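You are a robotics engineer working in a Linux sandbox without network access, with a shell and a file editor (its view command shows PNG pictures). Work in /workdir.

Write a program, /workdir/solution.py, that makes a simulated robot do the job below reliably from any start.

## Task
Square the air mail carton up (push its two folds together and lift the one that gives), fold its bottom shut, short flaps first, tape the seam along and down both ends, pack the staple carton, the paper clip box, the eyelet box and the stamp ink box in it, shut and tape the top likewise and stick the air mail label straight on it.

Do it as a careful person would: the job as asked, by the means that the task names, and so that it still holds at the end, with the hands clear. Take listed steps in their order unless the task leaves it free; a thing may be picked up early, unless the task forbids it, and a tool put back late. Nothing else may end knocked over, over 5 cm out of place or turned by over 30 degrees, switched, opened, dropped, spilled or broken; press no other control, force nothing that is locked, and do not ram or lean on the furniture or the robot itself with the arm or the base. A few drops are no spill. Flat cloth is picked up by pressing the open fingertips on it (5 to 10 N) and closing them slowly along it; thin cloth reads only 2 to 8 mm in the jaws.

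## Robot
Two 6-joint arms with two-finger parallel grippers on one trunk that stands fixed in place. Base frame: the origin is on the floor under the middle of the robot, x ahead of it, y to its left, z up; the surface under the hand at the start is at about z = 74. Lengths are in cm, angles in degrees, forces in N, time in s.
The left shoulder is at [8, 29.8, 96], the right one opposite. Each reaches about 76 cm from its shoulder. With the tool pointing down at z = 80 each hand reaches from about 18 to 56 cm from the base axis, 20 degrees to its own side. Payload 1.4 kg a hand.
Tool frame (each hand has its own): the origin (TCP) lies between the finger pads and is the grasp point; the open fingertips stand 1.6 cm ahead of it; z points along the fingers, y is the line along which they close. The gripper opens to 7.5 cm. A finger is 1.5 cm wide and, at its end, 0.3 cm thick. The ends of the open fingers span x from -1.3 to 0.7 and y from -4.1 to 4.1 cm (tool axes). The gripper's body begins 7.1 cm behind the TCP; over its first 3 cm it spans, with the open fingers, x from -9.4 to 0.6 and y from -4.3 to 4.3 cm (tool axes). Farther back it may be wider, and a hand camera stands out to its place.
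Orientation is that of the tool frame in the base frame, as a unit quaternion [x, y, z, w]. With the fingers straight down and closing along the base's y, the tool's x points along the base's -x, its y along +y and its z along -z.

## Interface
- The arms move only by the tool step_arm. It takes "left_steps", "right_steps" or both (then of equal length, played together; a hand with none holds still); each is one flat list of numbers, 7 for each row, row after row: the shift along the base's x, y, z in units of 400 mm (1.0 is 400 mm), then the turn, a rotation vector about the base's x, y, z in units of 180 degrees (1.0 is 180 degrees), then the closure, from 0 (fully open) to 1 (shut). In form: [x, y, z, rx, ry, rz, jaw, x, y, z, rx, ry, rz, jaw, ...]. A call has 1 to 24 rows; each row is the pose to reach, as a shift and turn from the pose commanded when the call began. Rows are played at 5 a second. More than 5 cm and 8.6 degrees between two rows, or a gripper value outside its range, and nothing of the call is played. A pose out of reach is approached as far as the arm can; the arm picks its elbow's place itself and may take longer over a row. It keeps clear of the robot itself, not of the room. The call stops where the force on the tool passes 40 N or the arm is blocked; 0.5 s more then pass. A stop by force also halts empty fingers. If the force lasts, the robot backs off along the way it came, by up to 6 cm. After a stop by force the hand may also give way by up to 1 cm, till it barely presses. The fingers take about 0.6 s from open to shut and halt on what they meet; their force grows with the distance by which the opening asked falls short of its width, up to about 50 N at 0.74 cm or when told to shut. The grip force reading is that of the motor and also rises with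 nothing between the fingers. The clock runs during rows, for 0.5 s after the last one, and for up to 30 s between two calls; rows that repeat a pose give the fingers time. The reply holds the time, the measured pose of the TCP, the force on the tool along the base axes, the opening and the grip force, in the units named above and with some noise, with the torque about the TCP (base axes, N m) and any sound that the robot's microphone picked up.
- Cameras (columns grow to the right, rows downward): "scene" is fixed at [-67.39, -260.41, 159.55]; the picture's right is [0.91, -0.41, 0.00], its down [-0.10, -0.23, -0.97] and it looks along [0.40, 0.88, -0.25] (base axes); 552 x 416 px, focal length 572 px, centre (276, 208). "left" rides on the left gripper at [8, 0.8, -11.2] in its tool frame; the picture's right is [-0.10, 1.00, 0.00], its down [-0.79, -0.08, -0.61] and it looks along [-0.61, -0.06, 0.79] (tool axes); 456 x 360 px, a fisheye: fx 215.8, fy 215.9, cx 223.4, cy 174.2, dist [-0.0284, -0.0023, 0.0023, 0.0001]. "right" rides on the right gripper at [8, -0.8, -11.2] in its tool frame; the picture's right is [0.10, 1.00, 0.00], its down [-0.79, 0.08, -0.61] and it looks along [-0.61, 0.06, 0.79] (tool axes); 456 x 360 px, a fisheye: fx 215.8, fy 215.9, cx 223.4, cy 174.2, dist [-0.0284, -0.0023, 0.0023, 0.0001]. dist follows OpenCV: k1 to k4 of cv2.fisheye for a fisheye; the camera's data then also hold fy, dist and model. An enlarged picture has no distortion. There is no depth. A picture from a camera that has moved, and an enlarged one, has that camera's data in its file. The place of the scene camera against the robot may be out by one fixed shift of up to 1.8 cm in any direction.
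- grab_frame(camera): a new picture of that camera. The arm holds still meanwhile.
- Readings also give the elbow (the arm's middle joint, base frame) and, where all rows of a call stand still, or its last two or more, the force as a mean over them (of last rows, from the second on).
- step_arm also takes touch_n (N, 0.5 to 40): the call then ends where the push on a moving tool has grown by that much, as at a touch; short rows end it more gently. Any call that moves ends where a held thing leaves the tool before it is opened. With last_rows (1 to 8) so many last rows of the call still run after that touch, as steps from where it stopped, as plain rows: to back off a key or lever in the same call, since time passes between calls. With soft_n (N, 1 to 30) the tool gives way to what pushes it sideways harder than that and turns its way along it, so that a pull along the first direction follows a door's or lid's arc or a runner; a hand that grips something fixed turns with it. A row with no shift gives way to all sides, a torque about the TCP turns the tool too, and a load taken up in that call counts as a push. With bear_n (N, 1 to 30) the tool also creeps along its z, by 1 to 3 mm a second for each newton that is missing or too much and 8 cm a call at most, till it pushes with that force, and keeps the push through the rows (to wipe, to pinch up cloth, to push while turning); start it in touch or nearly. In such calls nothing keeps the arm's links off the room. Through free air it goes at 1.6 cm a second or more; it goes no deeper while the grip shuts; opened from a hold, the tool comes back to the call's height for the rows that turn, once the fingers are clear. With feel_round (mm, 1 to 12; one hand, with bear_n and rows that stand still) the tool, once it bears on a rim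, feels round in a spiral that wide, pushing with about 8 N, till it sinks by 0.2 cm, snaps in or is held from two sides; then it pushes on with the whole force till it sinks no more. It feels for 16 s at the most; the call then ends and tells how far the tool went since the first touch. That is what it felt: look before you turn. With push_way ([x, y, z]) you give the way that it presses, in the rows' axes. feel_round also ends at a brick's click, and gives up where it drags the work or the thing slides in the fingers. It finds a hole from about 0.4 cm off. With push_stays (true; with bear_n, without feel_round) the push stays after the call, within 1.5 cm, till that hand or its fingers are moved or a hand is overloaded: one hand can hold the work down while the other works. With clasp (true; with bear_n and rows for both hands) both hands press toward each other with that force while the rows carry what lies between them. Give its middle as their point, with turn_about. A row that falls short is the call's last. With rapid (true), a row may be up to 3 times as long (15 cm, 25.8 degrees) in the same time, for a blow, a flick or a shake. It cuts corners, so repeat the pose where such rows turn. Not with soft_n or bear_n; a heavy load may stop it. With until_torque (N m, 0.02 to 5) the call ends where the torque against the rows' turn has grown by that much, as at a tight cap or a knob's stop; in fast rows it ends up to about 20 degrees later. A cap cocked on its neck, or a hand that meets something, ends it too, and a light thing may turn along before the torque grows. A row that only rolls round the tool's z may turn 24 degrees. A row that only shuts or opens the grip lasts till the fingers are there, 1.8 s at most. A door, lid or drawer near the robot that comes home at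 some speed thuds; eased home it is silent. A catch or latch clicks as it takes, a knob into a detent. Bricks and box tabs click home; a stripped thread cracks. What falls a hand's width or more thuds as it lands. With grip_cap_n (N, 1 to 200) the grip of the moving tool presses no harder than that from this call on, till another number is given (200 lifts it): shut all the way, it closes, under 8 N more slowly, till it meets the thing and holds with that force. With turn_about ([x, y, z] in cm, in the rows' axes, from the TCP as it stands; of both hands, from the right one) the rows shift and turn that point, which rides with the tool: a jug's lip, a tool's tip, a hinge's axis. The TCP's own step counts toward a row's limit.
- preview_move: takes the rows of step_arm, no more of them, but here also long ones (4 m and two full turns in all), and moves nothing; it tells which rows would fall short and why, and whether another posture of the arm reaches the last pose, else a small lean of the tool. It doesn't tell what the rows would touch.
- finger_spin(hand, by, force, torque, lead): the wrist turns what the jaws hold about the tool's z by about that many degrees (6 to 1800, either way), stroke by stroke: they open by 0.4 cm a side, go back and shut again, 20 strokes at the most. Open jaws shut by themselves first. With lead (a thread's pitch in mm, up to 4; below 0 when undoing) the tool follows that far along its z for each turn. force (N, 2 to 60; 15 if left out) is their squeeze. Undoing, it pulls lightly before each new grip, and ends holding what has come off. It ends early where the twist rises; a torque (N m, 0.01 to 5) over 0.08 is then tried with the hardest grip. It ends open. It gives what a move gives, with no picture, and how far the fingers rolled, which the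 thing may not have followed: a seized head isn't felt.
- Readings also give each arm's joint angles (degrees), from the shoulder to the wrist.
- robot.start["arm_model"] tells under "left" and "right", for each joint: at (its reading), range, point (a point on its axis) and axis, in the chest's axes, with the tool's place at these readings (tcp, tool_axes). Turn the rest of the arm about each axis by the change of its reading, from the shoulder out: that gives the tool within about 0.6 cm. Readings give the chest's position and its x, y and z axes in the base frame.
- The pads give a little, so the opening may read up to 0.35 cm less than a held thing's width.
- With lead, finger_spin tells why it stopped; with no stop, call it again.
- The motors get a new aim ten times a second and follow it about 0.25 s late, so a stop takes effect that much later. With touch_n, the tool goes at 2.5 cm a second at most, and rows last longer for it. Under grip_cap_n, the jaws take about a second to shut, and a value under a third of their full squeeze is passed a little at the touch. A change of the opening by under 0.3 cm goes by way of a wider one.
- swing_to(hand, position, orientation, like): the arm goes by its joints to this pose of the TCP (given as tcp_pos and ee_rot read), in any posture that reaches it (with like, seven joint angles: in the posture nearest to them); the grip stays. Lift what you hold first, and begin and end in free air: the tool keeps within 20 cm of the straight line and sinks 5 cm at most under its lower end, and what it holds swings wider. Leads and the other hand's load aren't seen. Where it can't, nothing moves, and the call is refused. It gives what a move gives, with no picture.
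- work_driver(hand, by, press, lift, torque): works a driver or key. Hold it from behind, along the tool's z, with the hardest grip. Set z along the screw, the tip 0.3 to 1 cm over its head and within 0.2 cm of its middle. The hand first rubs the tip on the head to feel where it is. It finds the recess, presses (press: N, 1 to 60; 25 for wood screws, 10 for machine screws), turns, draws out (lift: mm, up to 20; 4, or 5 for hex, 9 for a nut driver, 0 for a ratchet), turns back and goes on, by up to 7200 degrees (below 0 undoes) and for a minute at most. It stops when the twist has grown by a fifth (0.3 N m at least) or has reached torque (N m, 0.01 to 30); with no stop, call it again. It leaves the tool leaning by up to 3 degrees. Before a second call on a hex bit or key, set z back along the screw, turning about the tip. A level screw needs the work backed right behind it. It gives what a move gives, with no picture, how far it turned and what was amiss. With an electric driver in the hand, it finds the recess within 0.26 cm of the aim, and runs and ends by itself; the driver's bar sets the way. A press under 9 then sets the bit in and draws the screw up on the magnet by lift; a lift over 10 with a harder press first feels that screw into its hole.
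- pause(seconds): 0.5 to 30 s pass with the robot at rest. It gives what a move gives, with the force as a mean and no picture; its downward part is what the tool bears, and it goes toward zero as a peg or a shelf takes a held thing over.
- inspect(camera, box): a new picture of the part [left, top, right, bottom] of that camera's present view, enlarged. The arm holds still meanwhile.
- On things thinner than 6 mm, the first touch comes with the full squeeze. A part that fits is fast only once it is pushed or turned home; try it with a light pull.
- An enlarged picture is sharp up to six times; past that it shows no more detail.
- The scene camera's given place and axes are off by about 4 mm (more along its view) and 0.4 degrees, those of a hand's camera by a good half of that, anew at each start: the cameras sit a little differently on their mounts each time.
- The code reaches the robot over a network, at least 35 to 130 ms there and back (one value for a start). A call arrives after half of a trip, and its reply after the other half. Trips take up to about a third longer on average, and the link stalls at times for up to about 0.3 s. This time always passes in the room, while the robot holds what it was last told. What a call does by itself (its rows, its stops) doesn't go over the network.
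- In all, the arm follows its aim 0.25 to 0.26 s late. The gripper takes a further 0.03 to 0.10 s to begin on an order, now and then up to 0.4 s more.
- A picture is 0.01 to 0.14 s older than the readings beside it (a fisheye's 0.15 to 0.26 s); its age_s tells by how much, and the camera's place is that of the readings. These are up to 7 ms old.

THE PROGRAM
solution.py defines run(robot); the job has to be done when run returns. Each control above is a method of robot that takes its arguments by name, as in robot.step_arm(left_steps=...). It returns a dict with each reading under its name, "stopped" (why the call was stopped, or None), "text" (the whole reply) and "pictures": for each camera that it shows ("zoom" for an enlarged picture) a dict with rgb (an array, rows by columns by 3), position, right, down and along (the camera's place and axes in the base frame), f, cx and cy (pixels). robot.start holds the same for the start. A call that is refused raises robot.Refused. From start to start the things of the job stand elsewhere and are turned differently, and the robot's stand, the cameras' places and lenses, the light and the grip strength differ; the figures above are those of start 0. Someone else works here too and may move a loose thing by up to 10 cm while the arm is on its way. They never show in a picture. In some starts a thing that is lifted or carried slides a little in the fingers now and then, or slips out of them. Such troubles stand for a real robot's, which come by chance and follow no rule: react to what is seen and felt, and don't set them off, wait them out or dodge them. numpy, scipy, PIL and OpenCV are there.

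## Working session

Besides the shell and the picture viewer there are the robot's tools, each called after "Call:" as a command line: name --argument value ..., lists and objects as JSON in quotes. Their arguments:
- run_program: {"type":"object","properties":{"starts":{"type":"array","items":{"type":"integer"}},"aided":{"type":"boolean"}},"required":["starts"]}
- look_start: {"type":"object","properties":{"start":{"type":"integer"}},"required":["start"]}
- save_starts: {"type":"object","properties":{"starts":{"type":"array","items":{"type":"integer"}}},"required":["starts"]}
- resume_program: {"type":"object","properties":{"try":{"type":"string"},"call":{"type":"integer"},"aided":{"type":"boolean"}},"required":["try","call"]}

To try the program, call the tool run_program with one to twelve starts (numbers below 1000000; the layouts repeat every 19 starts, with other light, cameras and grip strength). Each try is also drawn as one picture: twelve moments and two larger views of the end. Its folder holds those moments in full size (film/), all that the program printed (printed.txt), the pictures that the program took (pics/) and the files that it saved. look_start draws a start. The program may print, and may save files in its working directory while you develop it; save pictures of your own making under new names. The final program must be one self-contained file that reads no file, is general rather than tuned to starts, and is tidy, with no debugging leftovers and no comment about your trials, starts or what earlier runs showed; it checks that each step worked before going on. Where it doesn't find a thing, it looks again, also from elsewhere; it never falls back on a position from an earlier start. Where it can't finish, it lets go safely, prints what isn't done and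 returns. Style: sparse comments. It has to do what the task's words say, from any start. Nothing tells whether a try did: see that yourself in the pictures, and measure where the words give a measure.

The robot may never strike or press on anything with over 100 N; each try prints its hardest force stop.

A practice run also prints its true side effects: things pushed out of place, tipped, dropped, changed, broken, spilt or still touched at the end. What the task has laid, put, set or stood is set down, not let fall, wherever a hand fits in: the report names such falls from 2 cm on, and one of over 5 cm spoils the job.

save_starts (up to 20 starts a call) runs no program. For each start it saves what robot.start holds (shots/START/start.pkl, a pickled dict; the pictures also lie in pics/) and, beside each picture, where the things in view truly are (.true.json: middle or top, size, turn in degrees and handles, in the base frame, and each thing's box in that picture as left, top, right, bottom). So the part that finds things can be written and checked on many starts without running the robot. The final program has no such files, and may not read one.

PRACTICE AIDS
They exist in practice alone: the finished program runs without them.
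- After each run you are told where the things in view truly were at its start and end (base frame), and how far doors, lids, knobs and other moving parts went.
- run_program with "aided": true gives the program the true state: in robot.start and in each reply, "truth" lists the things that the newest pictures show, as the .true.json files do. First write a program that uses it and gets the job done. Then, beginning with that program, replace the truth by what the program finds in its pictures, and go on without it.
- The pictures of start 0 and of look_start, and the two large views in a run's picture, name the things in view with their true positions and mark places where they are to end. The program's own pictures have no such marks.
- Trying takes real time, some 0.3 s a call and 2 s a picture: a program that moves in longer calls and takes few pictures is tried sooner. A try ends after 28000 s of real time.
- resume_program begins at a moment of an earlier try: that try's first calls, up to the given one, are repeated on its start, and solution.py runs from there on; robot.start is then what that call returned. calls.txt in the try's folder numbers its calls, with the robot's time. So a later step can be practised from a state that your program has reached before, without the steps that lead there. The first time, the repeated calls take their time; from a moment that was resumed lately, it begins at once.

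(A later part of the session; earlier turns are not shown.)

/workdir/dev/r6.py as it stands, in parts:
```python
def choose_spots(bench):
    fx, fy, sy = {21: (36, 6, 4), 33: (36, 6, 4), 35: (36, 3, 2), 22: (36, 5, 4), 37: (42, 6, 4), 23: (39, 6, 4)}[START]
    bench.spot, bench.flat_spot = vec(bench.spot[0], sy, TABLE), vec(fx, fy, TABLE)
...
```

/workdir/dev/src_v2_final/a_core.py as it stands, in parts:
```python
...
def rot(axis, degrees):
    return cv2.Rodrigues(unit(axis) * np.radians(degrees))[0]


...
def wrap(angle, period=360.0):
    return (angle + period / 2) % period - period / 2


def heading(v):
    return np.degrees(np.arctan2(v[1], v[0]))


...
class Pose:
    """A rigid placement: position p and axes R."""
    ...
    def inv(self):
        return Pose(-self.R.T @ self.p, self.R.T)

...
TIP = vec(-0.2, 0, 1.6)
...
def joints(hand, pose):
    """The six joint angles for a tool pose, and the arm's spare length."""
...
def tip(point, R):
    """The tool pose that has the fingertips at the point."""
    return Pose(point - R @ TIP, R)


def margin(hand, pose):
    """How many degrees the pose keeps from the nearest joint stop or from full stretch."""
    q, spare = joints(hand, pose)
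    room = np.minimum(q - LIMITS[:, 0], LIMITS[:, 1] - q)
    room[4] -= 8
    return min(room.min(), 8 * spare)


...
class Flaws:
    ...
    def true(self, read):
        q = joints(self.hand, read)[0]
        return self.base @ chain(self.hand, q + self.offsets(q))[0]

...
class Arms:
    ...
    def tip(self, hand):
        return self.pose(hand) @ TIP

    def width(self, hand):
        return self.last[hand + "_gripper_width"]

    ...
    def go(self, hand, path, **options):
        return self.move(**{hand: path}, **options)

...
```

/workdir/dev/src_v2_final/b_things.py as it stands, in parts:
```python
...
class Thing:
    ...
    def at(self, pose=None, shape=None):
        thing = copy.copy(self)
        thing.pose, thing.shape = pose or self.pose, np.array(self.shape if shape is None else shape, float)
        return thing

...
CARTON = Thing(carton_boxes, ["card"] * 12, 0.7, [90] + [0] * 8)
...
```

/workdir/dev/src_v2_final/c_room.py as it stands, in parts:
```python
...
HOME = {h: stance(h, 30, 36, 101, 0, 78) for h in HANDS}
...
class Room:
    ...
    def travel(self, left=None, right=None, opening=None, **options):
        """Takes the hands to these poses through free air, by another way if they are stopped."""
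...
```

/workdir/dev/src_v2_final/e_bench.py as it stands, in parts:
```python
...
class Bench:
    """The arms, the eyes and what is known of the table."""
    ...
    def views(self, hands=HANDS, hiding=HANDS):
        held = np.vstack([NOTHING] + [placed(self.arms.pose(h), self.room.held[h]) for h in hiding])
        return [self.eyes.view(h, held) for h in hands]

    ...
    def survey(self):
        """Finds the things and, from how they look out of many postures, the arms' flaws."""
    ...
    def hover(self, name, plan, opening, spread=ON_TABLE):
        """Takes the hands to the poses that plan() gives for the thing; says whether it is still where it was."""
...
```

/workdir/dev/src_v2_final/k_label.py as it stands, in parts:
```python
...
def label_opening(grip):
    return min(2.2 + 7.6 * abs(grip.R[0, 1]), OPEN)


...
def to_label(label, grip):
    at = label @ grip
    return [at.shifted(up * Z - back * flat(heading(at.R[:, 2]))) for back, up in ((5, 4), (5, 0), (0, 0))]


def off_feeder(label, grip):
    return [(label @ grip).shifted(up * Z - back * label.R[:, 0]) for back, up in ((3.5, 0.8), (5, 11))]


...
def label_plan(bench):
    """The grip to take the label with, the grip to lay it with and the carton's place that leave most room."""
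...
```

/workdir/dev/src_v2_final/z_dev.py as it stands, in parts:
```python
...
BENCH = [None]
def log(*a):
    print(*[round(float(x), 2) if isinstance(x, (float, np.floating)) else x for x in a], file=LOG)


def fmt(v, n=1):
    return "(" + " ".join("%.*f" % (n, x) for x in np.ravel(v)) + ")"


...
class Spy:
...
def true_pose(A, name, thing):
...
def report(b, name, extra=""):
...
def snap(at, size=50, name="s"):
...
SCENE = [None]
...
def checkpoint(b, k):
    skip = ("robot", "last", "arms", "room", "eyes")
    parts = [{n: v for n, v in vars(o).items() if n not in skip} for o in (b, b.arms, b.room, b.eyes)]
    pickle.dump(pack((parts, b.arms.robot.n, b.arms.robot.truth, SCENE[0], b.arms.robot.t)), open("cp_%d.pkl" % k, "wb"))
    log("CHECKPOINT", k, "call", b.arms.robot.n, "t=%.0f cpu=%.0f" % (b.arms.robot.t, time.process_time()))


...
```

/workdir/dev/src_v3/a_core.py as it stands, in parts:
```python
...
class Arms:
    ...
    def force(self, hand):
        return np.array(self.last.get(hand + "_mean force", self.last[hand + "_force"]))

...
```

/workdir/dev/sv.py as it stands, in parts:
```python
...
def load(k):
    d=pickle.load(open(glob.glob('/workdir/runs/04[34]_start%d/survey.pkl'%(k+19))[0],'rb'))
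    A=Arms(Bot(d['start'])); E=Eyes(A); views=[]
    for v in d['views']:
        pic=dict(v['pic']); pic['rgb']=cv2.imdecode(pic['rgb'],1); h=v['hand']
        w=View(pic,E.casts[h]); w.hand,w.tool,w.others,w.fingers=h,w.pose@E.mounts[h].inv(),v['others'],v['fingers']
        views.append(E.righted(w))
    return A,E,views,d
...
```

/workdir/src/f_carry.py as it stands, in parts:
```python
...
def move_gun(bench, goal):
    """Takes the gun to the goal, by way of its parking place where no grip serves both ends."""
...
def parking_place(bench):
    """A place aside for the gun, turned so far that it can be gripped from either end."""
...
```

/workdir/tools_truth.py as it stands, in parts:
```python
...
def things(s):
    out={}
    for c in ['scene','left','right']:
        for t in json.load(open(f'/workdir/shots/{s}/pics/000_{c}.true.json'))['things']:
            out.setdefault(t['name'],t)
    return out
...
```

```bash
cd /workdir && cat src/z_dev.py dev/r1.py dev/r6.py mk.sh; cat dev/rs.py
```

```text
# ---------------------------------------------------------------- development aids
import os, pickle, time, json, sys, traceback
np.set_printoptions(precision=2, suppress=True, linewidth=200)
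LOG = open("log.txt", "a", buffering=1)
START = int(os.getcwd().split("start")[-1].split("_")[0]) if "start" in os.getcwd() else -1
BENCH = [None]


def log(*a):
    print(*[round(float(x), 2) if isinstance(x, (float, np.floating)) else x for x in a], file=LOG)


def fmt(v, n=1):
    return "(" + " ".join("%.*f" % (n, x) for x in np.ravel(v)) + ")"


def caller():
    f = sys._getframe(2)
    while f.f_code.co_name in ("both", "go", "shift", "grip", "move", "_play", "call", "wait", "<lambda>", "<listcomp>", "spy_move", "travel", "follow", "<genexpr>", "<dictcomp>", "views", "view", "look_from", "seek", "hover"): f = f.f_back
    return "%s:%d" % (f.f_code.co_name, f.f_lineno - f.f_code.co_firstlineno)


class Spy:
    def __init__(self, robot):
        self.r, self.start, self.Refused, self.n, self.truth, self.fresh, self.t = robot, robot.start, robot.Refused, 0, {}, {}, 0
        self.note(robot.start)

    def note(self, r):
        if r.get("truth"):
            self.fresh = {t["name"].replace("air mail carton ", ""): t for t in r["truth"]}
            self.truth.update(self.fresh)
        self.t = r.get("time_s", self.t)

    def __getattr__(self, name):
        f = getattr(self.r, name)

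        def call(**k):
            self.n += 1
            r = f(**k)
            self.note(r)
            if r.get("stopped") and "as much as was asked" not in r["stopped"]:
                log("   [%d] STOP %s" % (self.n, str(r["stopped"])[:150]))
            for line in r["text"].split("\n"):
                if line and not line.startswith(("left_", "right_", "time_s", "chest", "left joints", "right joints", "taken", "stopped", "stops so far")) and "times; it has" not in line:
                    log("   [%d] %s" % (self.n, line[:200]))
            return r
        return call


Arms.force = lambda self, hand: np.array(self.last.get(hand + "_mean force", self.last[hand + "_force"]))


def state(A, tag="", hands=HANDS):
    s = "[%d] %s" % (A.robot.n, tag)
    for h in hands:
        p = A.pose(h)
        e, r = p.p - A.want[h].p, rotvec(p.R @ A.want[h].R.T)
        s += " | %s %s e%s%s F%s w%.1f" % (h[0], fmt(A.tip(h)), fmt(e), " r" + fmt(r, 0) if np.abs(r).max() > 2.5 else "", fmt(A.force(h), 0), A.width(h))
    log(s + "  " + angles(A))


def angles(A):
    skip = ("back wall", "right wall")
    return " ".join("%s=%.0f" % ("".join(w[0] for w in n.split()[:2]), t["now"]) for n, t in sorted(A.robot.fresh.items()) if abs(t.get("now", 0)) > 4 and n not in skip)


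_move = Arms.move
def spy_move(self, left=None, right=None, **k):
    why = _move(self, left, right, **k)
    f = sys._getframe(1)
    state(self, ("~" if "travel" in (f.f_code.co_name, f.f_back.f_code.co_name) else "") + caller(), [h for h, p in zip(HANDS, (left, right)) if p is not None])
    if caller().split(":")[0] in SNAPS and SCENE[0] and os.path.exists("/workdir/dev/snap_%d" % START):
        snap(middle_of(BENCH[0].things["carton"]) + 5 * Z, SNAPS[caller().split(":")[0]], caller().split(":")[0])
    return why
Arms.move = spy_move


def true_pose(A, name, thing):
    T = A.robot.fresh
    if name == "carton":
        mine, seen = [], []
        names = [w + s for w in ("front", "left", "back", "right") for s in (" wall", " bottom flap", " top flap")]
        A_ = A.robot.truth
        if "left wall" not in A_: return None
        shape = [A_["left wall"]["now"]] + [A_.get(w + s, {}).get("now", 0) for s in (" bottom flap", " top flap") for w in ("front", "left", "back", "right")]
        for n, b in zip(names, carton_boxes(shape)):
            if n in T and "centre" in T[n]: mine.append(b[:, 3]); seen.append(T[n]["centre"])
        if len(mine) < 4: return None
        mine, seen = np.array(mine), np.array(seen, float)
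        R = Rotation.align_vectors(seen - seen.mean(0), mine - mine.mean(0))[0].as_matrix()
        return Pose(seen.mean(0) - R @ mine.mean(0), R), np.array(shape)
    t = T.get({"gun": "blue tape gun", "label": "air mail label"}.get(name, name))
    if not t: return None
    R = rot(Z, t["yaw"] + 90 * (name == "label"))
    if name in BOXES:
        if (R.T @ thing.pose.R)[0, 0] < 0: R = R @ rot(Z, 180)
        return Pose(vec(*t["centre"]) - thing.shape[2] / 2 * Z, R), thing.shape
    return Pose(vec(*t["centre"]) + (R @ vec(14.25, -5.3, 0) if name == "gun" else 0), R), thing.shape


FITS = []
_fit = Fit.__init__
def spy_fit(self, *a, **k):
    _fit(self, *a, **k); FITS.append(self); del FITS[:-8]
Fit.__init__ = spy_fit


def draw(v, things, reach=4, k=1.5):
    im = cv2.resize(v.rgb.astype(np.uint8)[:, :, ::-1], None, fx=k, fy=k, interpolation=cv2.INTER_CUBIC)
    for t in things:
        w, l, P, o = v.outline(t.colours, t.boxes(), 5)
        if not len(w): continue
        for p, x in zip(v.pixels(P), v.edges(t.colours[w], P, o, reach)):
            cv2.circle(im, tuple(int(a) for a in ((p + .5) * k - .5) * 16), 14, (0, 255, 0) if abs(x) < 1.5 else (255, 0, 255) if np.isnan(x) else (0, 0, 255) if x > 99 else (0, 255, 255), -1, cv2.LINE_AA, 4)
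    return im


def keep(tag, views, things):
    n = BENCH[0].arms.robot.n
    cv2.imwrite("v_%03d_%s.jpg" % (n, tag), np.hstack([draw(v, things) for v in views[-2:]]))
    pickle.dump(pack(dict(views=[dict(lens=dict(v.lens, rgb=cv2.imencode(".jpg", v.rgb, (1, 97))[1]), pose=v.pose, balls=v.balls, hand=v.hand, cast=BENCH[0].eyes.casts[v.hand]) for v in views],
                          things=[(t.pose, t.shape) for t in things], truth=BENCH[0].arms.robot.fresh)), open("v_%03d_%s.pkl" % (n, tag), "wb"))


def report(b, name, extra=""):
    t = b.things[name]; true = true_pose(b.arms, name, t)
    s = "[%d] SEE %s %s hd %.0f %s" % (b.arms.robot.n, name, fmt(t.pose.p), heading(t.pose.R[:, 0]), extra)
    if name == "carton": s += " shape" + fmt(t.shape, 0)
    if true:
        s += " ERR" + fmt(t.pose.p - true[0].p) + fmt(rotvec(t.pose.R @ true[0].R.T))
        if name == "carton": s += fmt(t.shape - true[1], 0)
    log(s)


_see = Bench.see
def spy_see(self, name, views, *a, **k):
    FITS.clear(); before = self.things[name]
    ok = _see(self, name, views, *a, **k)
    report(self, name, "%s %s" % ("" if ok else "UNSURE", " ".join("%.2f/%d" % (f.share, f.count) for f in FITS)))
    if views: keep(name.split()[0], views, [self.things[name] if ok else FITS[0].thing])
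    return ok
Bench.see = spy_see

_seek = Bench.seek
def spy_seek(self, name, *a, **k):
    FITS.clear()
    try:
        views = _seek(self, name, *a, **k)
    except Failed:
        log("SEEK FAILED", name, " ".join("%.2f/%d" % (f.share, f.count) for f in FITS)); raise
    report(self, name, "seek%d %s" % (len(views), " ".join("%.2f/%d" % (f.share, f.count) for f in FITS)))
    keep(name.split()[0], views, [self.things[name]])
    return views
Bench.seek = spy_seek


_view = Eyes.view
def spy_view(self, hand, held=NOTHING):
    v = _view(self, hand, held); b = BENCH[0]; A = self.arms
    if b and "carton" in b.things:
        pickle.dump(pack(dict(lens=dict(v.lens, rgb=cv2.imencode(".jpg", v.rgb, (1, 97))[1]), pose=v.pose, balls=v.balls, hand=hand, cast=self.casts[hand], truth=A.robot.fresh,
                              things=b.things, hands={h: A.pose(h) for h in HANDS}, held=len(held))), open("w_%03d_%s_%s.pkl" % (A.robot.n, caller().split(":")[0], hand[0]), "wb"))
    return v
Eyes.view = spy_view


def true_gun(A, G0):
    from scipy.optimize import least_squares
    t = A.robot.fresh.get("blue tape gun")
    if not t or "handles" not in t: return None
    def G(x): return Pose(G0.p + x[:3], turn(x[3:]) @ G0.R)
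    def res(x):
        g = G(x)
        return np.r_[g @ (-14.25, 5.3, 0) - t["centre"], g @ (-23.68, 3.66, 0) - t["handles"][0], .17 * (np.degrees(np.arccos(g.R[2, 2])) - t.get("tilt", 0)), .01 * x[3:]]
    return G(least_squares(res, np.zeros(6)).x)


_seat = seat_in_hand
def seat_in_hand(b):
    FITS.clear(); new = _seat(b); A = b.arms; lid = lid_of(b.things["carton"]); G0 = A.pose("right") @ BACKWARD.inv(); T = true_gun(A, G0); f = max(FITS, key=lambda f: f.share)
    def rel(G): return fmt(lid.R.T @ (G.p - G0.p)) + fmt(lid.R.T @ rotvec(G.R @ G0.R.T))
    log("SEAT %.2f/%d" % (f.share, f.count), fmt(f.thing.shape), "used", new and rel(A.pose("right") @ new.inv()), "true", T and rel(T))
    return new


_sits = sits_well
def sits_well(b, name, grip):
    ok = _sits(b, name, grip); f = FITS[-1]; log("SITS", name, ok, "%.2f/%d" % (f.share, f.count), fmt(f.thing.shape)); return ok


_check = check_flaps
def check_flaps(b, pair):
    a = _check(b, pair); log("FLAPS", pair, fmt(a, 0)); return a


_inside = in_carton
def in_carton(b, name, views):
    ok = _inside(b, name, views); t = b.arms.robot.fresh.get(name)
    log("INSIDE", name, ok, t and (fmt(floor_of(b.things["carton"]).inv() @ t["centre"]), t["yaw"], t.get("tilt")), SLOTS[name][:2]); return ok


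_taped = taped
def taped(b):
    ok = _taped(b); log("TAPED", ok); return ok


_probed = probed
def probed(views, spots, R, probes):
    r = _probed(views, spots, R, probes)
    if sys._getframe(1).f_code.co_name == "take_label": log("FEEDER white", fmt(r, 2))
    return r


SNAPS = {"roll": 45, "lay_label": 32, "put_in": 45, "hold_down": 45}


def snap(at, size=50, name="s"):
    A, c = BENCH[0].arms, SCENE[0]
    d = np.array(at) - c["position"]
    z = d @ c["along"]
    u, v, s = c["cx"] + c["f"] * (d @ c["right"]) / z, c["cy"] + c["f"] * (d @ c["down"]) / z, c["f"] * size / z / 2
    pic = A.robot.inspect(camera="scene", box=[int(max(u - s, 0)), int(max(v - .75 * s, 0)), int(min(u + s, 552)), int(min(v + .75 * s, 416))])["pictures"]["zoom"]
    cv2.imwrite("s_%03d_%s.png" % (A.robot.n, name), pic["rgb"][:, :, ::-1])


SCENE = [None]
KINDS = {"carton": CARTON, "gun": GUN, "label": LABEL, "poster": POSTER, **{n: small_box(n) for n in BOXES}}


def pack(o):
    if isinstance(o, Pose): return ("__pose__", o.p, o.R)
    if isinstance(o, Flaws): return ("__flaws__", o.hand, o.values)
    if isinstance(o, dict): return {k: ("__thing__", pack(v.pose), v.shape, k) if isinstance(v, Thing) else pack(v) for k, v in o.items()}
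    if isinstance(o, (list, tuple)): return type(o)(pack(v) for v in o)
    return o


def unpack(o):
    if isinstance(o, tuple) and o and isinstance(o[0], str):
        if o[0] == "__pose__": return Pose(o[1], o[2])
        if o[0] == "__flaws__": return Flaws(o[1], o[2])
        if o[0] == "__thing__": return (FLAT_CARTON if o[3] == "carton" and o[2][0] < 20 else KINDS[o[3]]).at(unpack(o[1]), o[2])
    if isinstance(o, dict): return {k: unpack(v) for k, v in o.items()}
    if isinstance(o, (list, tuple)): return type(o)(unpack(v) for v in o)
    return o


def checkpoint(b, k):
    skip = ("robot", "last", "arms", "room", "eyes")
    parts = [{n: v for n, v in vars(o).items() if n not in skip} for o in (b, b.arms, b.room, b.eyes)]
    pickle.dump(pack((parts, b.arms.robot.n, b.arms.robot.truth, SCENE[0], b.arms.robot.t)), open("cp_%d.pkl" % k, "wb"))
    log("CHECKPOINT", k, "call", b.arms.robot.n, "t=%.0f cpu=%.0f" % (b.arms.robot.t, time.process_time()))


def restore(spy, path):
    parts, spy.n, truth, SCENE[0], _ = unpack(pickle.load(open(path, "rb")))
    b = Bench.__new__(Bench); b.arms = Arms(spy); b.room = Room(b.arms); b.eyes = Eyes.__new__(Eyes); b.eyes.arms = b.arms
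    for o, part in zip((b, b.arms, b.room, b.eyes), parts): vars(o).update(part)
    b.things = b.room.things; spy.truth = {**truth, **spy.truth}
    return b


def dev_run(robot, last=99, resume=None):
    """resume: {start: (run folder, step)}"""
    spy, first = Spy(robot), 0
    if robot.start["time_s"] > 1:
        folder, first = resume[START]
        b = restore(spy, "/workdir/runs/%s/cp_%d.pkl" % (folder, first))
    else:
        b = Bench(spy); SCENE[0] = robot.start["pictures"]["scene"]
    BENCH[0] = b
    try:
        for k, (words, step) in list(enumerate(STEPS))[first:last + 1]:
            log("==== %d %s" % (k, words))
            step(b)
            if k == 0:
                log("near", b.near, "ends", b.left_end, b.right_end, "spot", b.spot)
                for n in b.things: report(b, n)
            if k in (5, 9, 10): snap(middle_of(b.things['carton']) + 2 * Z, 40, 'step%d' % k)
            checkpoint(b, k + 1)
        log("FINISHED")
    except Exception as e:
        log("FAILED", repr(e) if isinstance(e, Failed) else traceback.format_exc())
def run(robot): dev_run(robot)
def choose_spots(bench):
    fx, fy, sy = {21: (36, 6, 4), 33: (36, 6, 4), 35: (36, 3, 2), 22: (36, 5, 4), 37: (42, 6, 4), 23: (39, 6, 4)}[START]
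    bench.spot, bench.flat_spot = vec(bench.spot[0], sy, TABLE), vec(fx, fy, TABLE)
def run(robot): dev_run(robot, 3)
#!/bin/bash
# usage: mk.sh files...  -> solution.py = src/[a-y]*.py + dev aids + the files
cd /workdir; cat src/[a-y]*.py src/z_dev.py "$@" > solution.py; python3 -m py_compile solution.py && echo built
# replay the survey offline from a run's own pictures:  python dev/rs.py RUN...
import json
exec(open('/workdir/dev/sv.py').read())
def pic(f):
    d=json.load(open(f[:-4]+'.json')); d['rgb']=cv2.imread(f)[:,:,::-1].copy(); return d
_S=pickle.load(open('/workdir/shots/0/start.pkl','rb'))
_A=Arms(Bot(_S)); MOUNTS=Eyes(_A).mounts
def replay(run):
    fs=sorted(glob.glob('/workdir/runs/%s/pics/[0-9]*.png'%run))
    start=dict(_S,pictures={c:pic('/workdir/runs/%s/pics/000_%s.png'%(run,c)) for c in ('left','right','scene')})
    A=Arms(Bot(start)); E=Eyes(A); E.mounts=MOUNTS
    fs=[f for f in fs if not f.split('/')[-1].startswith('000') and f.endswith(('left.png','right.png'))]
    pairs=[]; i=0
    while i+1<len(fs) and len(pairs)<25:
        if fs[i].endswith('left.png') and fs[i+1].endswith('right.png'):
            while i+2<len(fs) and fs[i+2].endswith('right.png'): fs.pop(i+1)
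            pairs.append(fs[i:i+2]); i+=2
        else: i+=1
    def make(pair):
        vs=[]
        for f,h in zip(pair,HANDS):
            v=View(pic(f),E.casts[h]); v.hand,v.tool=h,v.pose@E.mounts[h].inv(); vs.append(v)
        for v,o in zip(vs,vs[::-1]):
            v.others=arm_balls(o.hand,A.flaws[o.hand].true(o.tool),0.0)+(0,0,0,1); v.fingers=hand_balls(v.hand,0.0)[6:]+(0,0,0,.6)
        return [E.righted(v) for v in vs]
    b=Bench.__new__(Bench); b.arms,b.eyes,b.room=A,E,Room(A); b.things=b.room.things
    it=iter(pairs); b.V=[]
    def look(place):
        vs=make(next(it)); b.V+=vs; return vs
    b.look_from=look; b.FS=[]
    _f=Eyes.calibrate
    def cal(s,*a):
        f=_f(s,*a); b.FS.append(f)
        if len(b.FS)==2 and b.once: raise StopIteration
        return f
    Eyes.calibrate=cal; b.once=True
    try: b.survey()
    except (Failed,StopIteration) as e: pass
    finally: Eyes.calibrate=_f
    return b
if __name__=='__main__':
    for run in sys.argv[1:]:
        b=replay(run); f=b.FS[-1]
        print(run,f.sure,np.array(f.shares),np.array(f.counts),np.array(b.eyes.casts['left']),np.array(b.eyes.casts['right']),flush=True)
```

```bash
cd /workdir && cat src/c_room.py; grep -n "^def " src/f_carry.py src/g_carton.py src/h_fold.py src/i_tape.py src/j_pack.py
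```

```text
# ---------------------------------------------------------------- keeping clear of things

def beads(a, b, radius, count):
    return np.column_stack([np.linspace(a, b, count), np.full(count, radius)])


def placed(pose, balls):
    return np.column_stack([pose @ balls[:, :3], balls[:, 3]])


@functools.cache
def hand_balls(hand, opening):
    """The gripper as balls (x, y, z, radius) in the tool frame; the first six are its camera."""
    balls = [[(8.5, 0.8 * SIDE[hand], -11.9, 1.9)], beads((0, 0, -11.9), (6, 0.8 * SIDE[hand], -11.9), 0.9, 5),
             beads((-4.4, 0, -10), (-4.4, 0, -17), 3.1, 3)]
    for side in (-1, 0, 1):
        balls.append(beads((-7.8, 2.7 * side, -8.3), (-0.9, 2.7 * side, -8.3), 2.0, 3))
    for side in (-1, 1):
        for z, flare, thick, count in ((1.3, -0.9, 0.3, 2), (0, -1.9, 0.5, 2), (-1.5, -3.1, 0.7, 3), (-3, -4.9, 1.4, 4),
                                       (-4.4, -7.5, 2.1, 4), (-6, -9.3, 3.2, 4)):
            y, r = side * (opening + thick) / 2, max(thick / 2, 0.3)
            balls.append(beads((0.65 - r, y, z), (flare + r, y, z), r, count))
    return np.vstack(balls)


def arm_balls(hand, pose, opening=0.0):
    """The upper arm (six balls), forearm, wrist and gripper as balls in the base frame."""
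    _, (_, shoulder, elbow, knuckle, wrist, _), axes = chain(hand, joints(hand, pose)[0])
    bend = knuckle - rot(axes[2], FORE_BEND) @ unit(knuckle - elbow) * 24.5
    return np.vstack([beads(shoulder, elbow, 4.2, 6), beads(bend, knuckle, 3.8, 8),
                      beads(wrist, wrist + 5 * axes[4], 3.5, 3), placed(pose, hand_balls(hand, round(opening, 1)))])


def apart(a, b):
    return (cdist(a[:, :3], b[:, :3]) - a[:, None, 3] - b[:, 3]).min()


def clear_of(balls, boxes):
    half = np.linalg.norm(boxes[:, :, :3], axis=1)
    out = np.abs((balls[:, :3] - boxes[:, None, :, 3]) @ (boxes[:, :, :3] / half[:, None])) - half[:, None]
    return (np.linalg.norm(np.maximum(out, 0), axis=2) + np.minimum(out.max(axis=2), 0) - balls[:, 3]).min()


def by_joints(hand, poses, count):
    """So many poses, evenly spread along the joints' straight way through the given ones."""
    q = np.array([joints(hand, pose)[0] for pose in poses])
    along = np.cumsum([0, *np.abs(np.diff(q, axis=0) * (1, 1, 1, 0.7, 0.6, 0.4)).max(axis=1) + 1e-6])
    marks = np.linspace(0, along[-1], count + 1)[1:]
    return [chain(hand, row)[0] for row in np.column_stack([np.interp(marks, along, column) for column in q.T])]


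def facing(hand, yaw, pitch, swing=0.0, roll=0.0):
    """Tool axes: pitched down from the yaw, swung toward the other hand, and rolled."""
    return rot(Z, yaw) @ rot(Y, pitch) @ rot(Z, -SIDE[hand] * swing) @ frame(X, -Z) @ rot(Z, SIDE[hand] * roll)


def stance(hand, x, y, z, yaw, pitch, swing=0.0, roll=0.0):
    """A pose given for the left hand, mirrored for the right."""
    return Pose((x, SIDE[hand] * y, z), facing(hand, SIDE[hand] * yaw, pitch, swing, roll))


def leaning(yaw, lean, roll=0.0):
    """Tool axes for a hand whose body leans toward the yaw."""
    return down(yaw + 180, lean) @ rot(Z, roll)


HOME = {h: stance(h, 30, 36, 101, 0, 78) for h in HANDS}
FIXTURES = np.array([box((2, 0, 81.5), (28, 90, 7)), box((-7, 0, 110), (14, 14, 50))])
BERTH = box((2, 0, 81.5), (30, 92, 9))
NOTHING = np.zeros((0, 4))


class Room:
    """What stands about, and how the hands get past it."""

    def __init__(self, arms):
        self.arms, self.things = arms, {}
        self.held, self.halfway = {h: NOTHING for h in HANDS}, dict(HOME)
        self.fixed = {"table": [box((50, 0, 78), (64, 200, 8))], "walls": [box((56, 0, 95), (2, 200, 60), LEANING)]}

    def obstacles(self, but=()):
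        boxes = {**self.fixed, **{name: thing.boxes() for name, thing in self.things.items()}}
        return np.concatenate([FIXTURES] + [boxes[name] for name in boxes if name not in but])

    def balls(self, hand, pose, opening=None):
        opening = self.arms.opening[hand] if opening is None else opening
        return np.vstack([arm_balls(hand, pose, opening), placed(pose, self.held[hand])])

    def gap(self, hand, pose, obstacles, opening=None):
        balls = self.balls(hand, pose, opening)
        return min(clear_of(balls[6:], obstacles), apart(balls[17:], balls[:6]) - 1)

    def ease(self, hand, path, obstacles, opening=None):
        """The least room that the hand has on this path: to things in cm, to its joints' stops in 8 degrees."""
        poses = [w[0] if isinstance(w, tuple) else w for w in path]
        least = min(margin(hand, pose) for pose in poses) / 8
        return least if least < 0 else min(least, *(self.gap(hand, pose, obstacles, opening) for pose in poses))

    def easiest(self, hand, options, path, but=(), opening=None, enough=2.5, also=()):
        """The first option whose path has room enough, or else the one with most, and its room."""
        obstacles, best = np.array([*self.obstacles(but), *also]), (None, -np.inf)
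        for option in options:
            ease = self.ease(hand, path(option), obstacles, opening)
            if ease > best[1] + 0.05:
                best = option, ease
            if ease >= enough:
                break
        return best

    def ways(self, hand, goal, opening, slack):
        """Ways to the goal that keep clear of the room, the simplest first."""
        start, obstacles = self.arms.want[hand], self.obstacles()
        ends = [(pose, self.gap(hand, pose, obstacles, opening) - 0.3, margin(hand, pose)) for pose in (start, goal)]
        least = min(8, ends[0][2] - 1, ends[1][2] - 1) - 3 * slack

        def free(pose):
            wanted = min(3.0, *(gap + 0.25 * pose.gap(end)[0] for end, gap, _ in ends)) - slack
            return margin(hand, pose) > least and self.gap(hand, pose, obstacles, opening) > wanted

        def offs(pose):
            near = [pose.shifted(by) for by in (7 * Z, 13 * Z, -7 * pose.R[:, 2], 8 * SIDE[hand] * Y + 5 * Z)]
            return [[]] + [[off] for off in near if all(free(p) for p in by_joints(hand, [pose, off], 3))]

        pairs = [(a, b) for a in offs(start) for b in offs(goal)]
        vias = sorted((a + middle + b for a, b in pairs for middle in ([], [self.halfway[hand]])), key=len)
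        dice = np.random.default_rng(0)
        between = (joints(hand, start)[0] + joints(hand, goal)[0]) / 2
        for k in range(len(vias) + 150):
            if k >= len(vias):
                a, b = pairs[dice.integers(len(pairs))]
                q = np.clip(between + dice.normal((0, -15, 0, -10, 0, 0), (25, 15, 20, 25, 25, 30)), *LIMITS.T)
                vias.append(a + [chain(hand, q)[0]] + b)
            if all(free(pose) for pose in vias[k]):
                way = by_joints(hand, [start] + vias[k] + [goal], 20)
                if all(free(way[i]) for i in np.argsort(np.arange(20) * 7 % 20)):
                    yield way

    def travel(self, left=None, right=None, opening=None, **options):
        """Takes the hands to these poses through free air, by another way if they are stopped."""
        goals = {h: goal for h, goal in zip(HANDS, (left, right)) if goal is not None}
        asked = opening if isinstance(opening, dict) else {h: opening for h in goals}
        for skip in range(3):
            moves = next(filter(None, (self.route(goals, asked, skip, slack) for slack in (0, 0.8, 1.6, 2.4))), None)
            if not moves:
                raise Failed("there is no free way for the hands")
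            if not any(self.arms.move(**paths, opening=asked, **options) for paths in moves):
                for h in goals:
                    if self.arms.astray(h) and not len(self.held[h]):
                        self.arms.regain(h)
                return
        raise Failed("the hands are held up on their way")

    def route(self, goals, asked, skip, slack):
        """The moves, of both hands at once or of one after the other, that keep the arms apart."""
        arms = self.arms
        wide = {h: max(arms.opening[h], asked.get(h) or 0) for h in HANDS}
        finders = {h: itertools.islice(self.ways(h, goals[h], wide[h], slack), skip, None) if h in goals
                   else iter([[arms.want[h]]]) for h in HANDS}
        first = {h: self.balls(h, arms.want[h], wide[h]) for h in HANDS}
        last = {h: self.balls(h, goals.get(h, arms.want[h]), wide[h]) for h in HANDS}
        wanted = min(2.5, apart(*first.values()) - 0.3, apart(*last.values()) - 0.3) - slack / 2
        found = {h: [] for h in HANDS}
        for _ in range(12):
            for h in HANDS:
                found[h] += [(way, [self.balls(h, p, wide[h]) for p in way]) for way in itertools.islice(finders[h], 1)]
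            for (way_l, balls_l), (way_r, balls_r) in itertools.product(found["left"], found["right"]):
                left, right = {"left": way_l}, {"right": way_r}
                for moves, pairs in (
                        ([left | right], zip(balls_l, balls_r)),
                        ([left, right], [(b, first["right"]) for b in balls_l] + [(last["left"], b) for b in balls_r]),
                        ([right, left], [(first["left"], b) for b in balls_r] + [(b, last["right"]) for b in balls_l])):
                    if (len(moves) > 1 or len(goals) > 1) and all(apart(a, b) > wanted for a, b in pairs):
                        return [paths for paths in moves if paths.keys() <= goals.keys()]
        return None
src/f_carry.py:17:def way_up(pose, balls, rise):
src/f_carry.py:23:def holds(bench, hand, width):
src/f_carry.py:27:def take_up(bench, hand, name, grip, balls, weight, rise, width, **squeeze):
src/f_carry.py:47:def let_go(bench, hand, opening):
src/f_carry.py:54:def set_down(bench, hand, name, pose, grip, rise, width, opening):
src/f_carry.py:70:def gun_grip(bench, grips, poses):
src/f_carry.py:76:def take_gun(bench, grips, goals=()):
src/f_carry.py:88:def lay_gun(bench, goal, grip):
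src/f_carry.py:95:def move_gun(bench, goal):
src/f_carry.py:106:def draw_gun(bench):
src/f_carry.py:117:def parking_place(bench):
src/f_carry.py:135:def box_opening(thing):
src/f_carry.py:139:def box_balls(thing):
src/f_carry.py:144:def seek_boxes(bench, name):
src/f_carry.py:151:def box_grips(thing, lean, along, skew=0, tilt=0):
src/f_carry.py:157:def easiest_grip(bench, name, thing, grips):
src/f_carry.py:163:def packing_grip(bench, name, thing):
src/f_carry.py:167:def any_grip(bench, name, thing):
src/f_carry.py:175:def take_box(bench, name, choose):
src/f_carry.py:190:def hooking(bench, name):
src/f_carry.py:198:def sliding(bench, name):
src/f_carry.py:210:def tipping(bench, name):
src/f_carry.py:219:def drag_box(bench, name, way, opening=0.0, press=2.0):
src/f_carry.py:242:def readiness(bench, name, thing):
src/f_carry.py:247:def free_spot(bench, name, grip):
src/f_carry.py:260:def put_aside(bench, name, grip):
src/f_carry.py:267:def stage_box(bench, name, ready):
src/f_carry.py:285:def choose_spots(bench):
src/f_carry.py:300:def make_room(bench):
src/g_carton.py:11:def beside_fold(hand, middle, y, z):
src/g_carton.py:15:def clasping(hand, middle, yaw, pitch, out=0.0):
src/g_carton.py:20:def clasp_pitch(point):
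src/g_carton.py:24:def work_room(bench, hand):
src/g_carton.py:32:def flat_middle(bench):
src/g_carton.py:38:def slide_flat(bench, goal):
src/g_carton.py:70:def open_flat(bench):
src/g_carton.py:130:def square_up(bench):
src/g_carton.py:145:def middle_of(carton):
src/g_carton.py:149:def upper(carton):
src/g_carton.py:154:def rim_of(carton):
src/g_carton.py:159:def turn_over(bench, grasp, lift, height):
src/g_carton.py:195:def stand_on_top(bench):
src/g_carton.py:199:def stand_on_bottom(bench):
src/g_carton.py:205:def herding(hand, rim, out=0.0, force=0.0, twist=0.0, up=0.0):
src/g_carton.py:215:def herd(bench, goal=None, slack=1.0):
src/h_fold.py:9:def swung(inward, angle):
src/h_fold.py:14:def flaps(bench, pair):
src/h_fold.py:19:def note_flaps(bench, pair, angles):
src/h_fold.py:24:def check_flaps(bench, pair):
src/h_fold.py:52:def reach_carton(bench, plan, slack):
src/h_fold.py:61:def spread_long(bench):
src/h_fold.py:80:def fold_short(bench):
src/h_fold.py:106:def fold_long(bench):
src/h_fold.py:132:def fold_shut(bench):
src/i_tape.py:19:def lid_of(carton):
src/i_tape.py:23:def rolling(lid, grip, along, up, tilt, push=0.0, lift=0.0):
src/i_tape.py:27:def straddling(lid, up, force=0.0):
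src/i_tape.py:32:def pinning(lid, up, force=0.0):
src/i_tape.py:37:def taping_place(bench):
src/i_tape.py:67:def seat_in_hand(bench):
src/i_tape.py:83:def roll_strip(bench, grip):
src/i_tape.py:121:def lay_tape(bench):
src/i_tape.py:137:def taped(bench):
src/i_tape.py:154:def tape_shut(bench):
src/j_pack.py:5:def floor_of(carton):
src/j_pack.py:9:def in_carton(bench, name, views):
src/j_pack.py:17:def over_carton(bench):
src/j_pack.py:21:def sits_well(bench, name, grip):
src/j_pack.py:29:def put_in(bench, name, grip, wary):
src/j_pack.py:67:def pack_box(bench, name):
src/j_pack.py:77:def pack_boxes(bench):
```

```bash
cd /workdir && python3 - <<'E'
import cv2,glob,numpy as np
def pic(run,call):
    d='/workdir/runs/'+run
    g=[int(l.split()[0]) for l in open(d+'/calls.txt') if 'grab' in l]
    fs=sorted(glob.glob(d+'/pics/*.png'))[3:]
    return cv2.imread(fs[g.index(call)])
ims=[]
for run,c in (('066_start221',426),('066_start221',438),('066_start222',462),('066_start222',474),('066_start222',487),('066_start222',498)):
    im=cv2.resize(pic(run,c)[20:200,110:310],None,fx=2.4,fy=2.4,interpolation=cv2.INTER_CUBIC); cv2.putText(im,'%s c%d'%(run[-3:],c),(2,14),0,.55,(0,255,255),1); ims.append(im)
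cv2.imwrite('pics/m.png',np.vstack([np.hstack(ims[:3]),np.hstack(ims[3:])]))
E
```

```text
(no output)
```

View /workdir/pics/m.png

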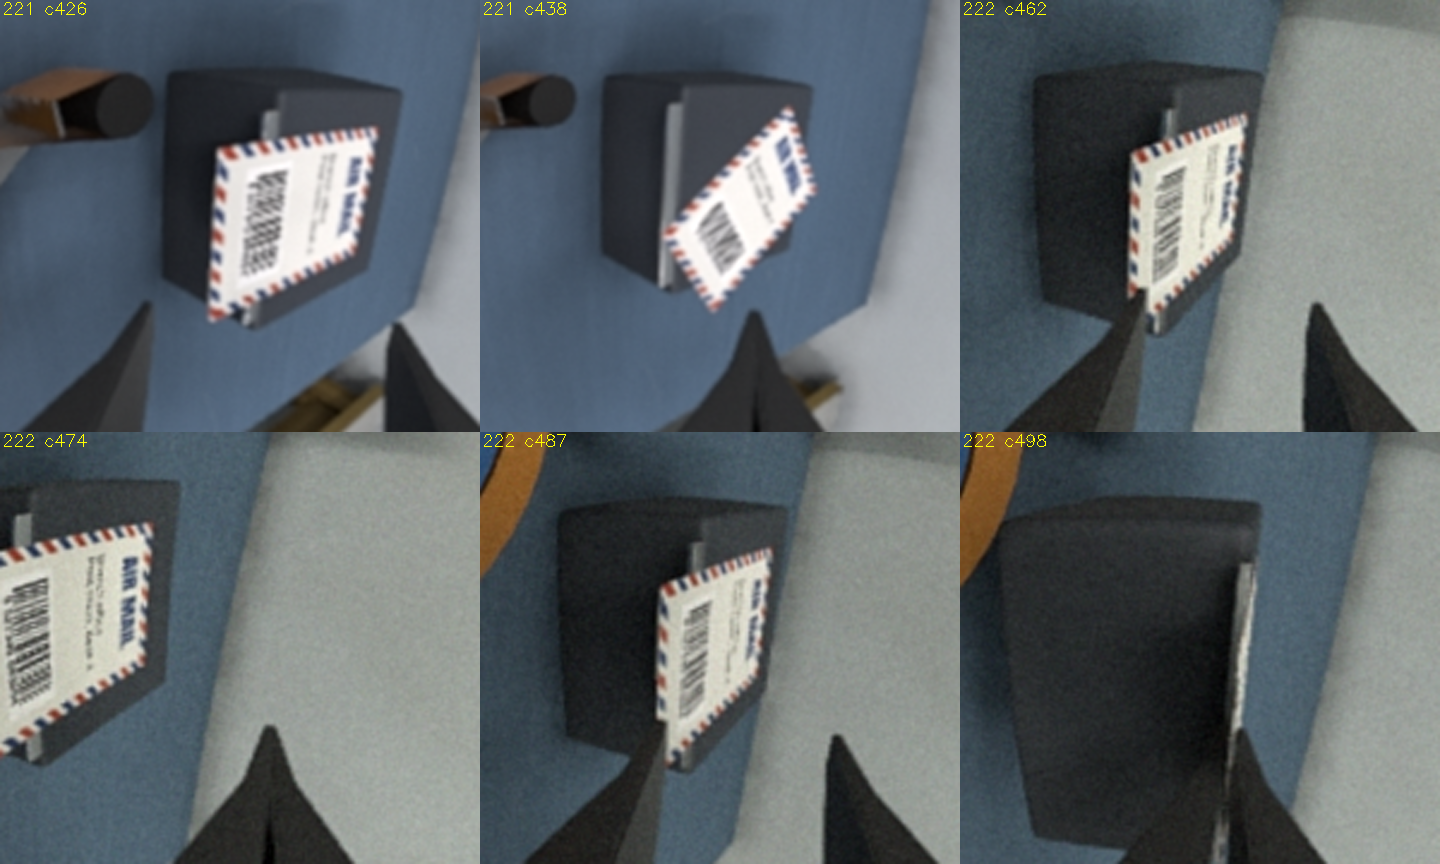

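```bash
cd /workdir && sed -n 100,133p src/f_carry.py; sed -n 283,330p src/f_carry.py; sed -n 15,24p src/i_tape.py; sed -n 203,250p src/g_carton.py; python3 - <<'E'
import json,glob
t=json.load(open(glob.glob('/workdir/shots/4/pics/*scene*.true.json')[0]))
for x in (t if isinstance(t,list) else t['things']):
    if 'label' in x['name']: print(x)
E
```

```text
        stop = goal if pose.near(bench.gun_park, 3, 12) or gun_grip(bench, grips, [pose, goal])[1] > 0.3 else bench.gun_park
        if (grip := take_gun(bench, grips, [stop])) and lay_gun(bench, stop, grip) and stop is goal:
            return
    raise Failed("the tape gun could not be moved")


def draw_gun(bench):
    """Picks the gun up the way round that taping needs."""
    for _ in range(5):
        pose = bench.things["gun"].pose
        if not pose.near(bench.gun_park, 3, 12) and gun_grip(bench, [BACKWARD], [pose])[1] < 1:
            move_gun(bench, bench.gun_park)
        if take_gun(bench, [BACKWARD]):
            return
    raise Failed("the tape gun could not be picked up")


def parking_place(bench):
    """A place aside for the gun, turned so far that it can be gripped from either end."""
    best, lane = (None, -np.inf), work_room(bench, "right")
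    obstacles = bench.room.obstacles(("gun", "carton", "table"))
    places = lattice(np.arange(bench.near + 6, 50, 2), np.arange(-30, bench.right_end + 8, -2), range(25, 75, 6))
    costs = 0.02 * np.linalg.norm(places[:, :2] - (36, -38), axis=1)
    for (x, y, yaw), cost in zip(places[np.argsort(costs)], np.sort(costs)):
        pose = Pose((x, y, GUN_HEIGHT), rot(Z, yaw)) @ Pose(-ROLL)
        balls = placed(pose, GUN_BALLS)
        score = min(clear_of(balls, obstacles), apart(balls, lane) + 0.5, margin("right", pose @ BACKWARD) / 8, 2.5)
        if "carton" in bench.things:
            score = min(score, clear_of(balls, bench.things["carton"].boxes()))
        if score - cost > best[1]:
            score = min(score, gun_grip(bench, [BACKWARD], [pose])[1], gun_grip(bench, FORWARD[:1], [pose])[1])
            best = max(best, (pose, score - cost), key=lambda pair: pair[1])
    return best[0]



def choose_spots(bench):
    """Draws the places for opening the carton and for working on it away from the label feeder as far as need be."""
    feeder, far = np.concatenate([bench.room.fixed["feeder"], bench.things["label"].boxes()]), bench.spot[0]

    def tried(place):
        y, flat_x, flat_y = place
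        bench.spot, bench.flat_spot = vec(far, y, TABLE), vec(flat_x, flat_y, TABLE)
        rooms = [min(clear_of(balls, feeder), 2.7) for balls in np.split(work_room(bench, "right"), 5)]
        overhang = max(bench.near + 13 - flat_x, 0)
        return sum(rooms) - 0.3 * (y + overhang + max(flat_y - 3, 0)) + 0.15 * flat_x - 0.05 * flat_y

    depths = [x for x in far - np.arange(7) if x == far or x >= max(bench.near + 11, 36)]
    tried(max(lattice((2, 3, 4), depths, range(-2, 7)), key=tried))


def make_room(bench):
    choose_spots(bench)
    bench.room.travel(**HOME)
    bench.gun_park = parking_place(bench)
    move_gun(bench, bench.gun_park)
    bench.room.travel(right=HOME["right"])
    for name in sorted(BOXES, key=lambda name: bench.things[name].pose.p[0]):
        stage_box(bench, name, lambda thing: readiness(bench, name, thing))
CUT = [(WALL, back - TAIL, tilt, -4) for back, tilt in ((0, 36), (0, 31), (0.8, 30), (1.6, 28), (2.4, 26))]
AWAY = ((15, -5.5, 40), (16, 4, 22), (5, 7, 10))


def lid_of(carton):
    return rim_of(carton).shifted(CARD / 2 * Z)


def rolling(lid, grip, along, up, tilt, push=0.0, lift=0.0):
    return lid @ Pose((along, 0, up), rot(Y, tilt) @ UPENDED) @ grip, lid.R @ vec(push, 0, lift)


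def herding(hand, rim, out=0.0, force=0.0, twist=0.0, up=0.0):
    """The open left fingertips on one end wall of the standing carton, the shut right ones on the other."""
    yaw, outward = heading(rim.R[:, 0]), SIDE[hand] * rim.R[:, 0]
    point = rim.p + (up - 2.3) * Z + (11.1 + out) * outward
    if hand == "right":
        return tip(point, facing(hand, yaw - 90, np.interp(yaw, (100, 140), (62, 50 - 2 * up)), 14)), -force * outward
    lean = np.interp(yaw, (70, 90, 105, 143), (34, 42, 42, 32))
    return Pose(point + (0.2 - 0.04 * (lean - 32)) * outward, leaning(yaw + twist, lean)) @ Pose((0.5, 0, -1.6)), -force * outward


def herd(bench, goal=None, slack=1.0):
    """Slides and turns the standing carton between the hands till it is at the goal, or square before the robot."""
    arms, jaws, goal = bench.arms, {"left": OPEN, "right": 0}, goal or Pose(bench.spot, rot(Z, 90))

    def rim():
        return rim_of(bench.things["carton"])

    def beside(h):
        return herding(h, rim(), 3.5, up=4)[0]

    end = Pose((*goal.p[:2], rim().p[2]), goal.R)
    for widening in (0, 0.25, 0.5, 0.75, 1, 1):
        if rim().near(end, 1.5 * (slack + widening), 3.5 * (slack + widening)):
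            return
        if not bench.hover("carton", lambda: {h: beside(h) for h in HANDS}, jaws, LOOSE):
            continue
        start, twist = rim(), 0.0
        if not (bench.both(lambda h: herding(h, start, 2), speed=12)
                or bench.both(lambda h: [herding(h, start), herding(h, start, 0, 7)], speed=4, hold=1)):
            bench.both(lambda h: [herding(h, start.toward(end, t), 0, 7) for t in np.linspace(0, 1, 7)], speed=6, spin=20, hold=1)
            for _ in range(2):
                twist += np.clip(wrap(heading(end.R[:, 1]) - heading(arms.pose("left").R[:, 1]), 180), -8, 8)
                bench.both(lambda h: herding(h, end, 0, 7, twist), spin=15, hold=1)
            bench.things["carton"] = bench.things["carton"].at(end @ start.inv() @ bench.things["carton"].pose)
        bench.both(lambda h: [herding(h, rim()), herding(h, rim(), 2), beside(h)], speed=8, hold=1)
        if not (bench.see("carton", bench.views(), LOOSE) and rim().near(end, 1.5, 3.5)):
            bench.seek("carton", LOOSE)
    raise Failed("the carton could not be brought into place")
{'name': 'air mail label', 'centre': [53.5, -35.0, 81.5], 'size': [7.6, 11.4, 0.0], 'yaw': -90.0, 'tilt': 0, 'foot_top_z': [81.4, 81.6], 'box': [393, 300, 522, 347]}
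```

```bash
cd /workdir && cat > dev/lab.py <<'E'
LAB0 = [None]
def lab_state(b, tag):
    A = b.arms; T = A.robot.fresh; l, f = T.get("air mail label"), T.get("label feeder"); L = LAB0[0]
    def rel(t): return t and fmt(L.inv() @ t["centre"]) + " y%.0f t%.0f" % (wrap(t["yaw"] + 90 - heading(L.R[:, 0])), t.get("tilt", 0))
    log("   LAB %s tip%s want%s label %s feeder %s w%.2f g%.0f F%s" % (tag, fmt(L.inv() @ A.tip("right"), 2), fmt(L.inv() @ (A.want["right"] @ TIP), 2), rel(l), rel(f), A.width("right"), A.last["right_grasp_force"], fmt(A.force("right"), 0)))

def shots(b, tag):
    snap(LAB0[0] @ (-3, 0, 0), 22, tag)
    v = b.views(["right"])[0]
    cv2.imwrite("h_%03d_%s.png" % (b.arms.robot.n, tag), v.rgb[:, :, ::-1])

def prepare(robot):
    spy = Spy(robot); b = Bench(spy); SCENE[0] = robot.start["pictures"]["scene"]; BENCH[0] = b
    b.survey()
    for n in b.things: report(b, n)
    choose_spots(b); b.room.travel(**HOME); b.gun_park = parking_place(b); move_gun(b, b.gun_park); b.room.travel(right=HOME["right"])
    b.flat = b.things["carton"]
    b.things["carton"] = CARTON.at(Pose((*b.spot[:2], 79.2), rot(Z, 90)), [90] * 9)
    checkpoint(b, 1)
    return b

def grip_name(g):
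    z = g.R[:, 2]
    return "pitch %.0f skew %.0f roll %s" % (np.degrees(np.arcsin(-z[2])), heading(z), "camL" if g.R[1, 0] > 0 else "camR")
E
cat > dev/r7.py <<'E'
def run(robot):
    try:
        b = prepare(robot); arms = b.arms
        grip, lay, lid = label_plan(b)
        log("GRIP", grip_name(grip), "opening", label_opening(grip))
        there = b.hover("label", lambda: {"right": to_label(b.things["label"].pose, grip)[0]}, label_opening(grip))
        label = b.things["label"].pose
        LAB0[0] = true_pose(arms, "label", b.things["label"])[0]
        log("LABEL ERR in label frame", fmt(LAB0[0].inv() @ label.p, 2), "margins", [round(margin("right", p)) for p in to_label(label, grip) + off_feeder(label, grip)], "q", fmt(joints("right", label @ grip)[0], 0), "flaws", fmt(arms.flaws["right"].values))
        lab_state(b, "hover")
        arms.go("right", to_label(label, grip)[1:], speed=5, hold=1); lab_state(b, "in"); shots(b, "a")
        for k, opening in enumerate(np.linspace(label_opening(grip), 0, 8)[1:]):
            arms.grip("right", opening); lab_state(b, "g%d" % k)
            if k in (3, 6): shots(b, "g%d" % k)
        arms.go("right", off_feeder(label, grip)[0], speed=3); lab_state(b, "off0"); shots(b, "o0")
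        arms.go("right", off_feeder(label, grip)[1], speed=6, hold=1); lab_state(b, "off1"); shots(b, "o1")
    except Exception:
        log(traceback.format_exc())
E
./mk.sh dev/lab.py dev/r7.py
```

```text
built
```

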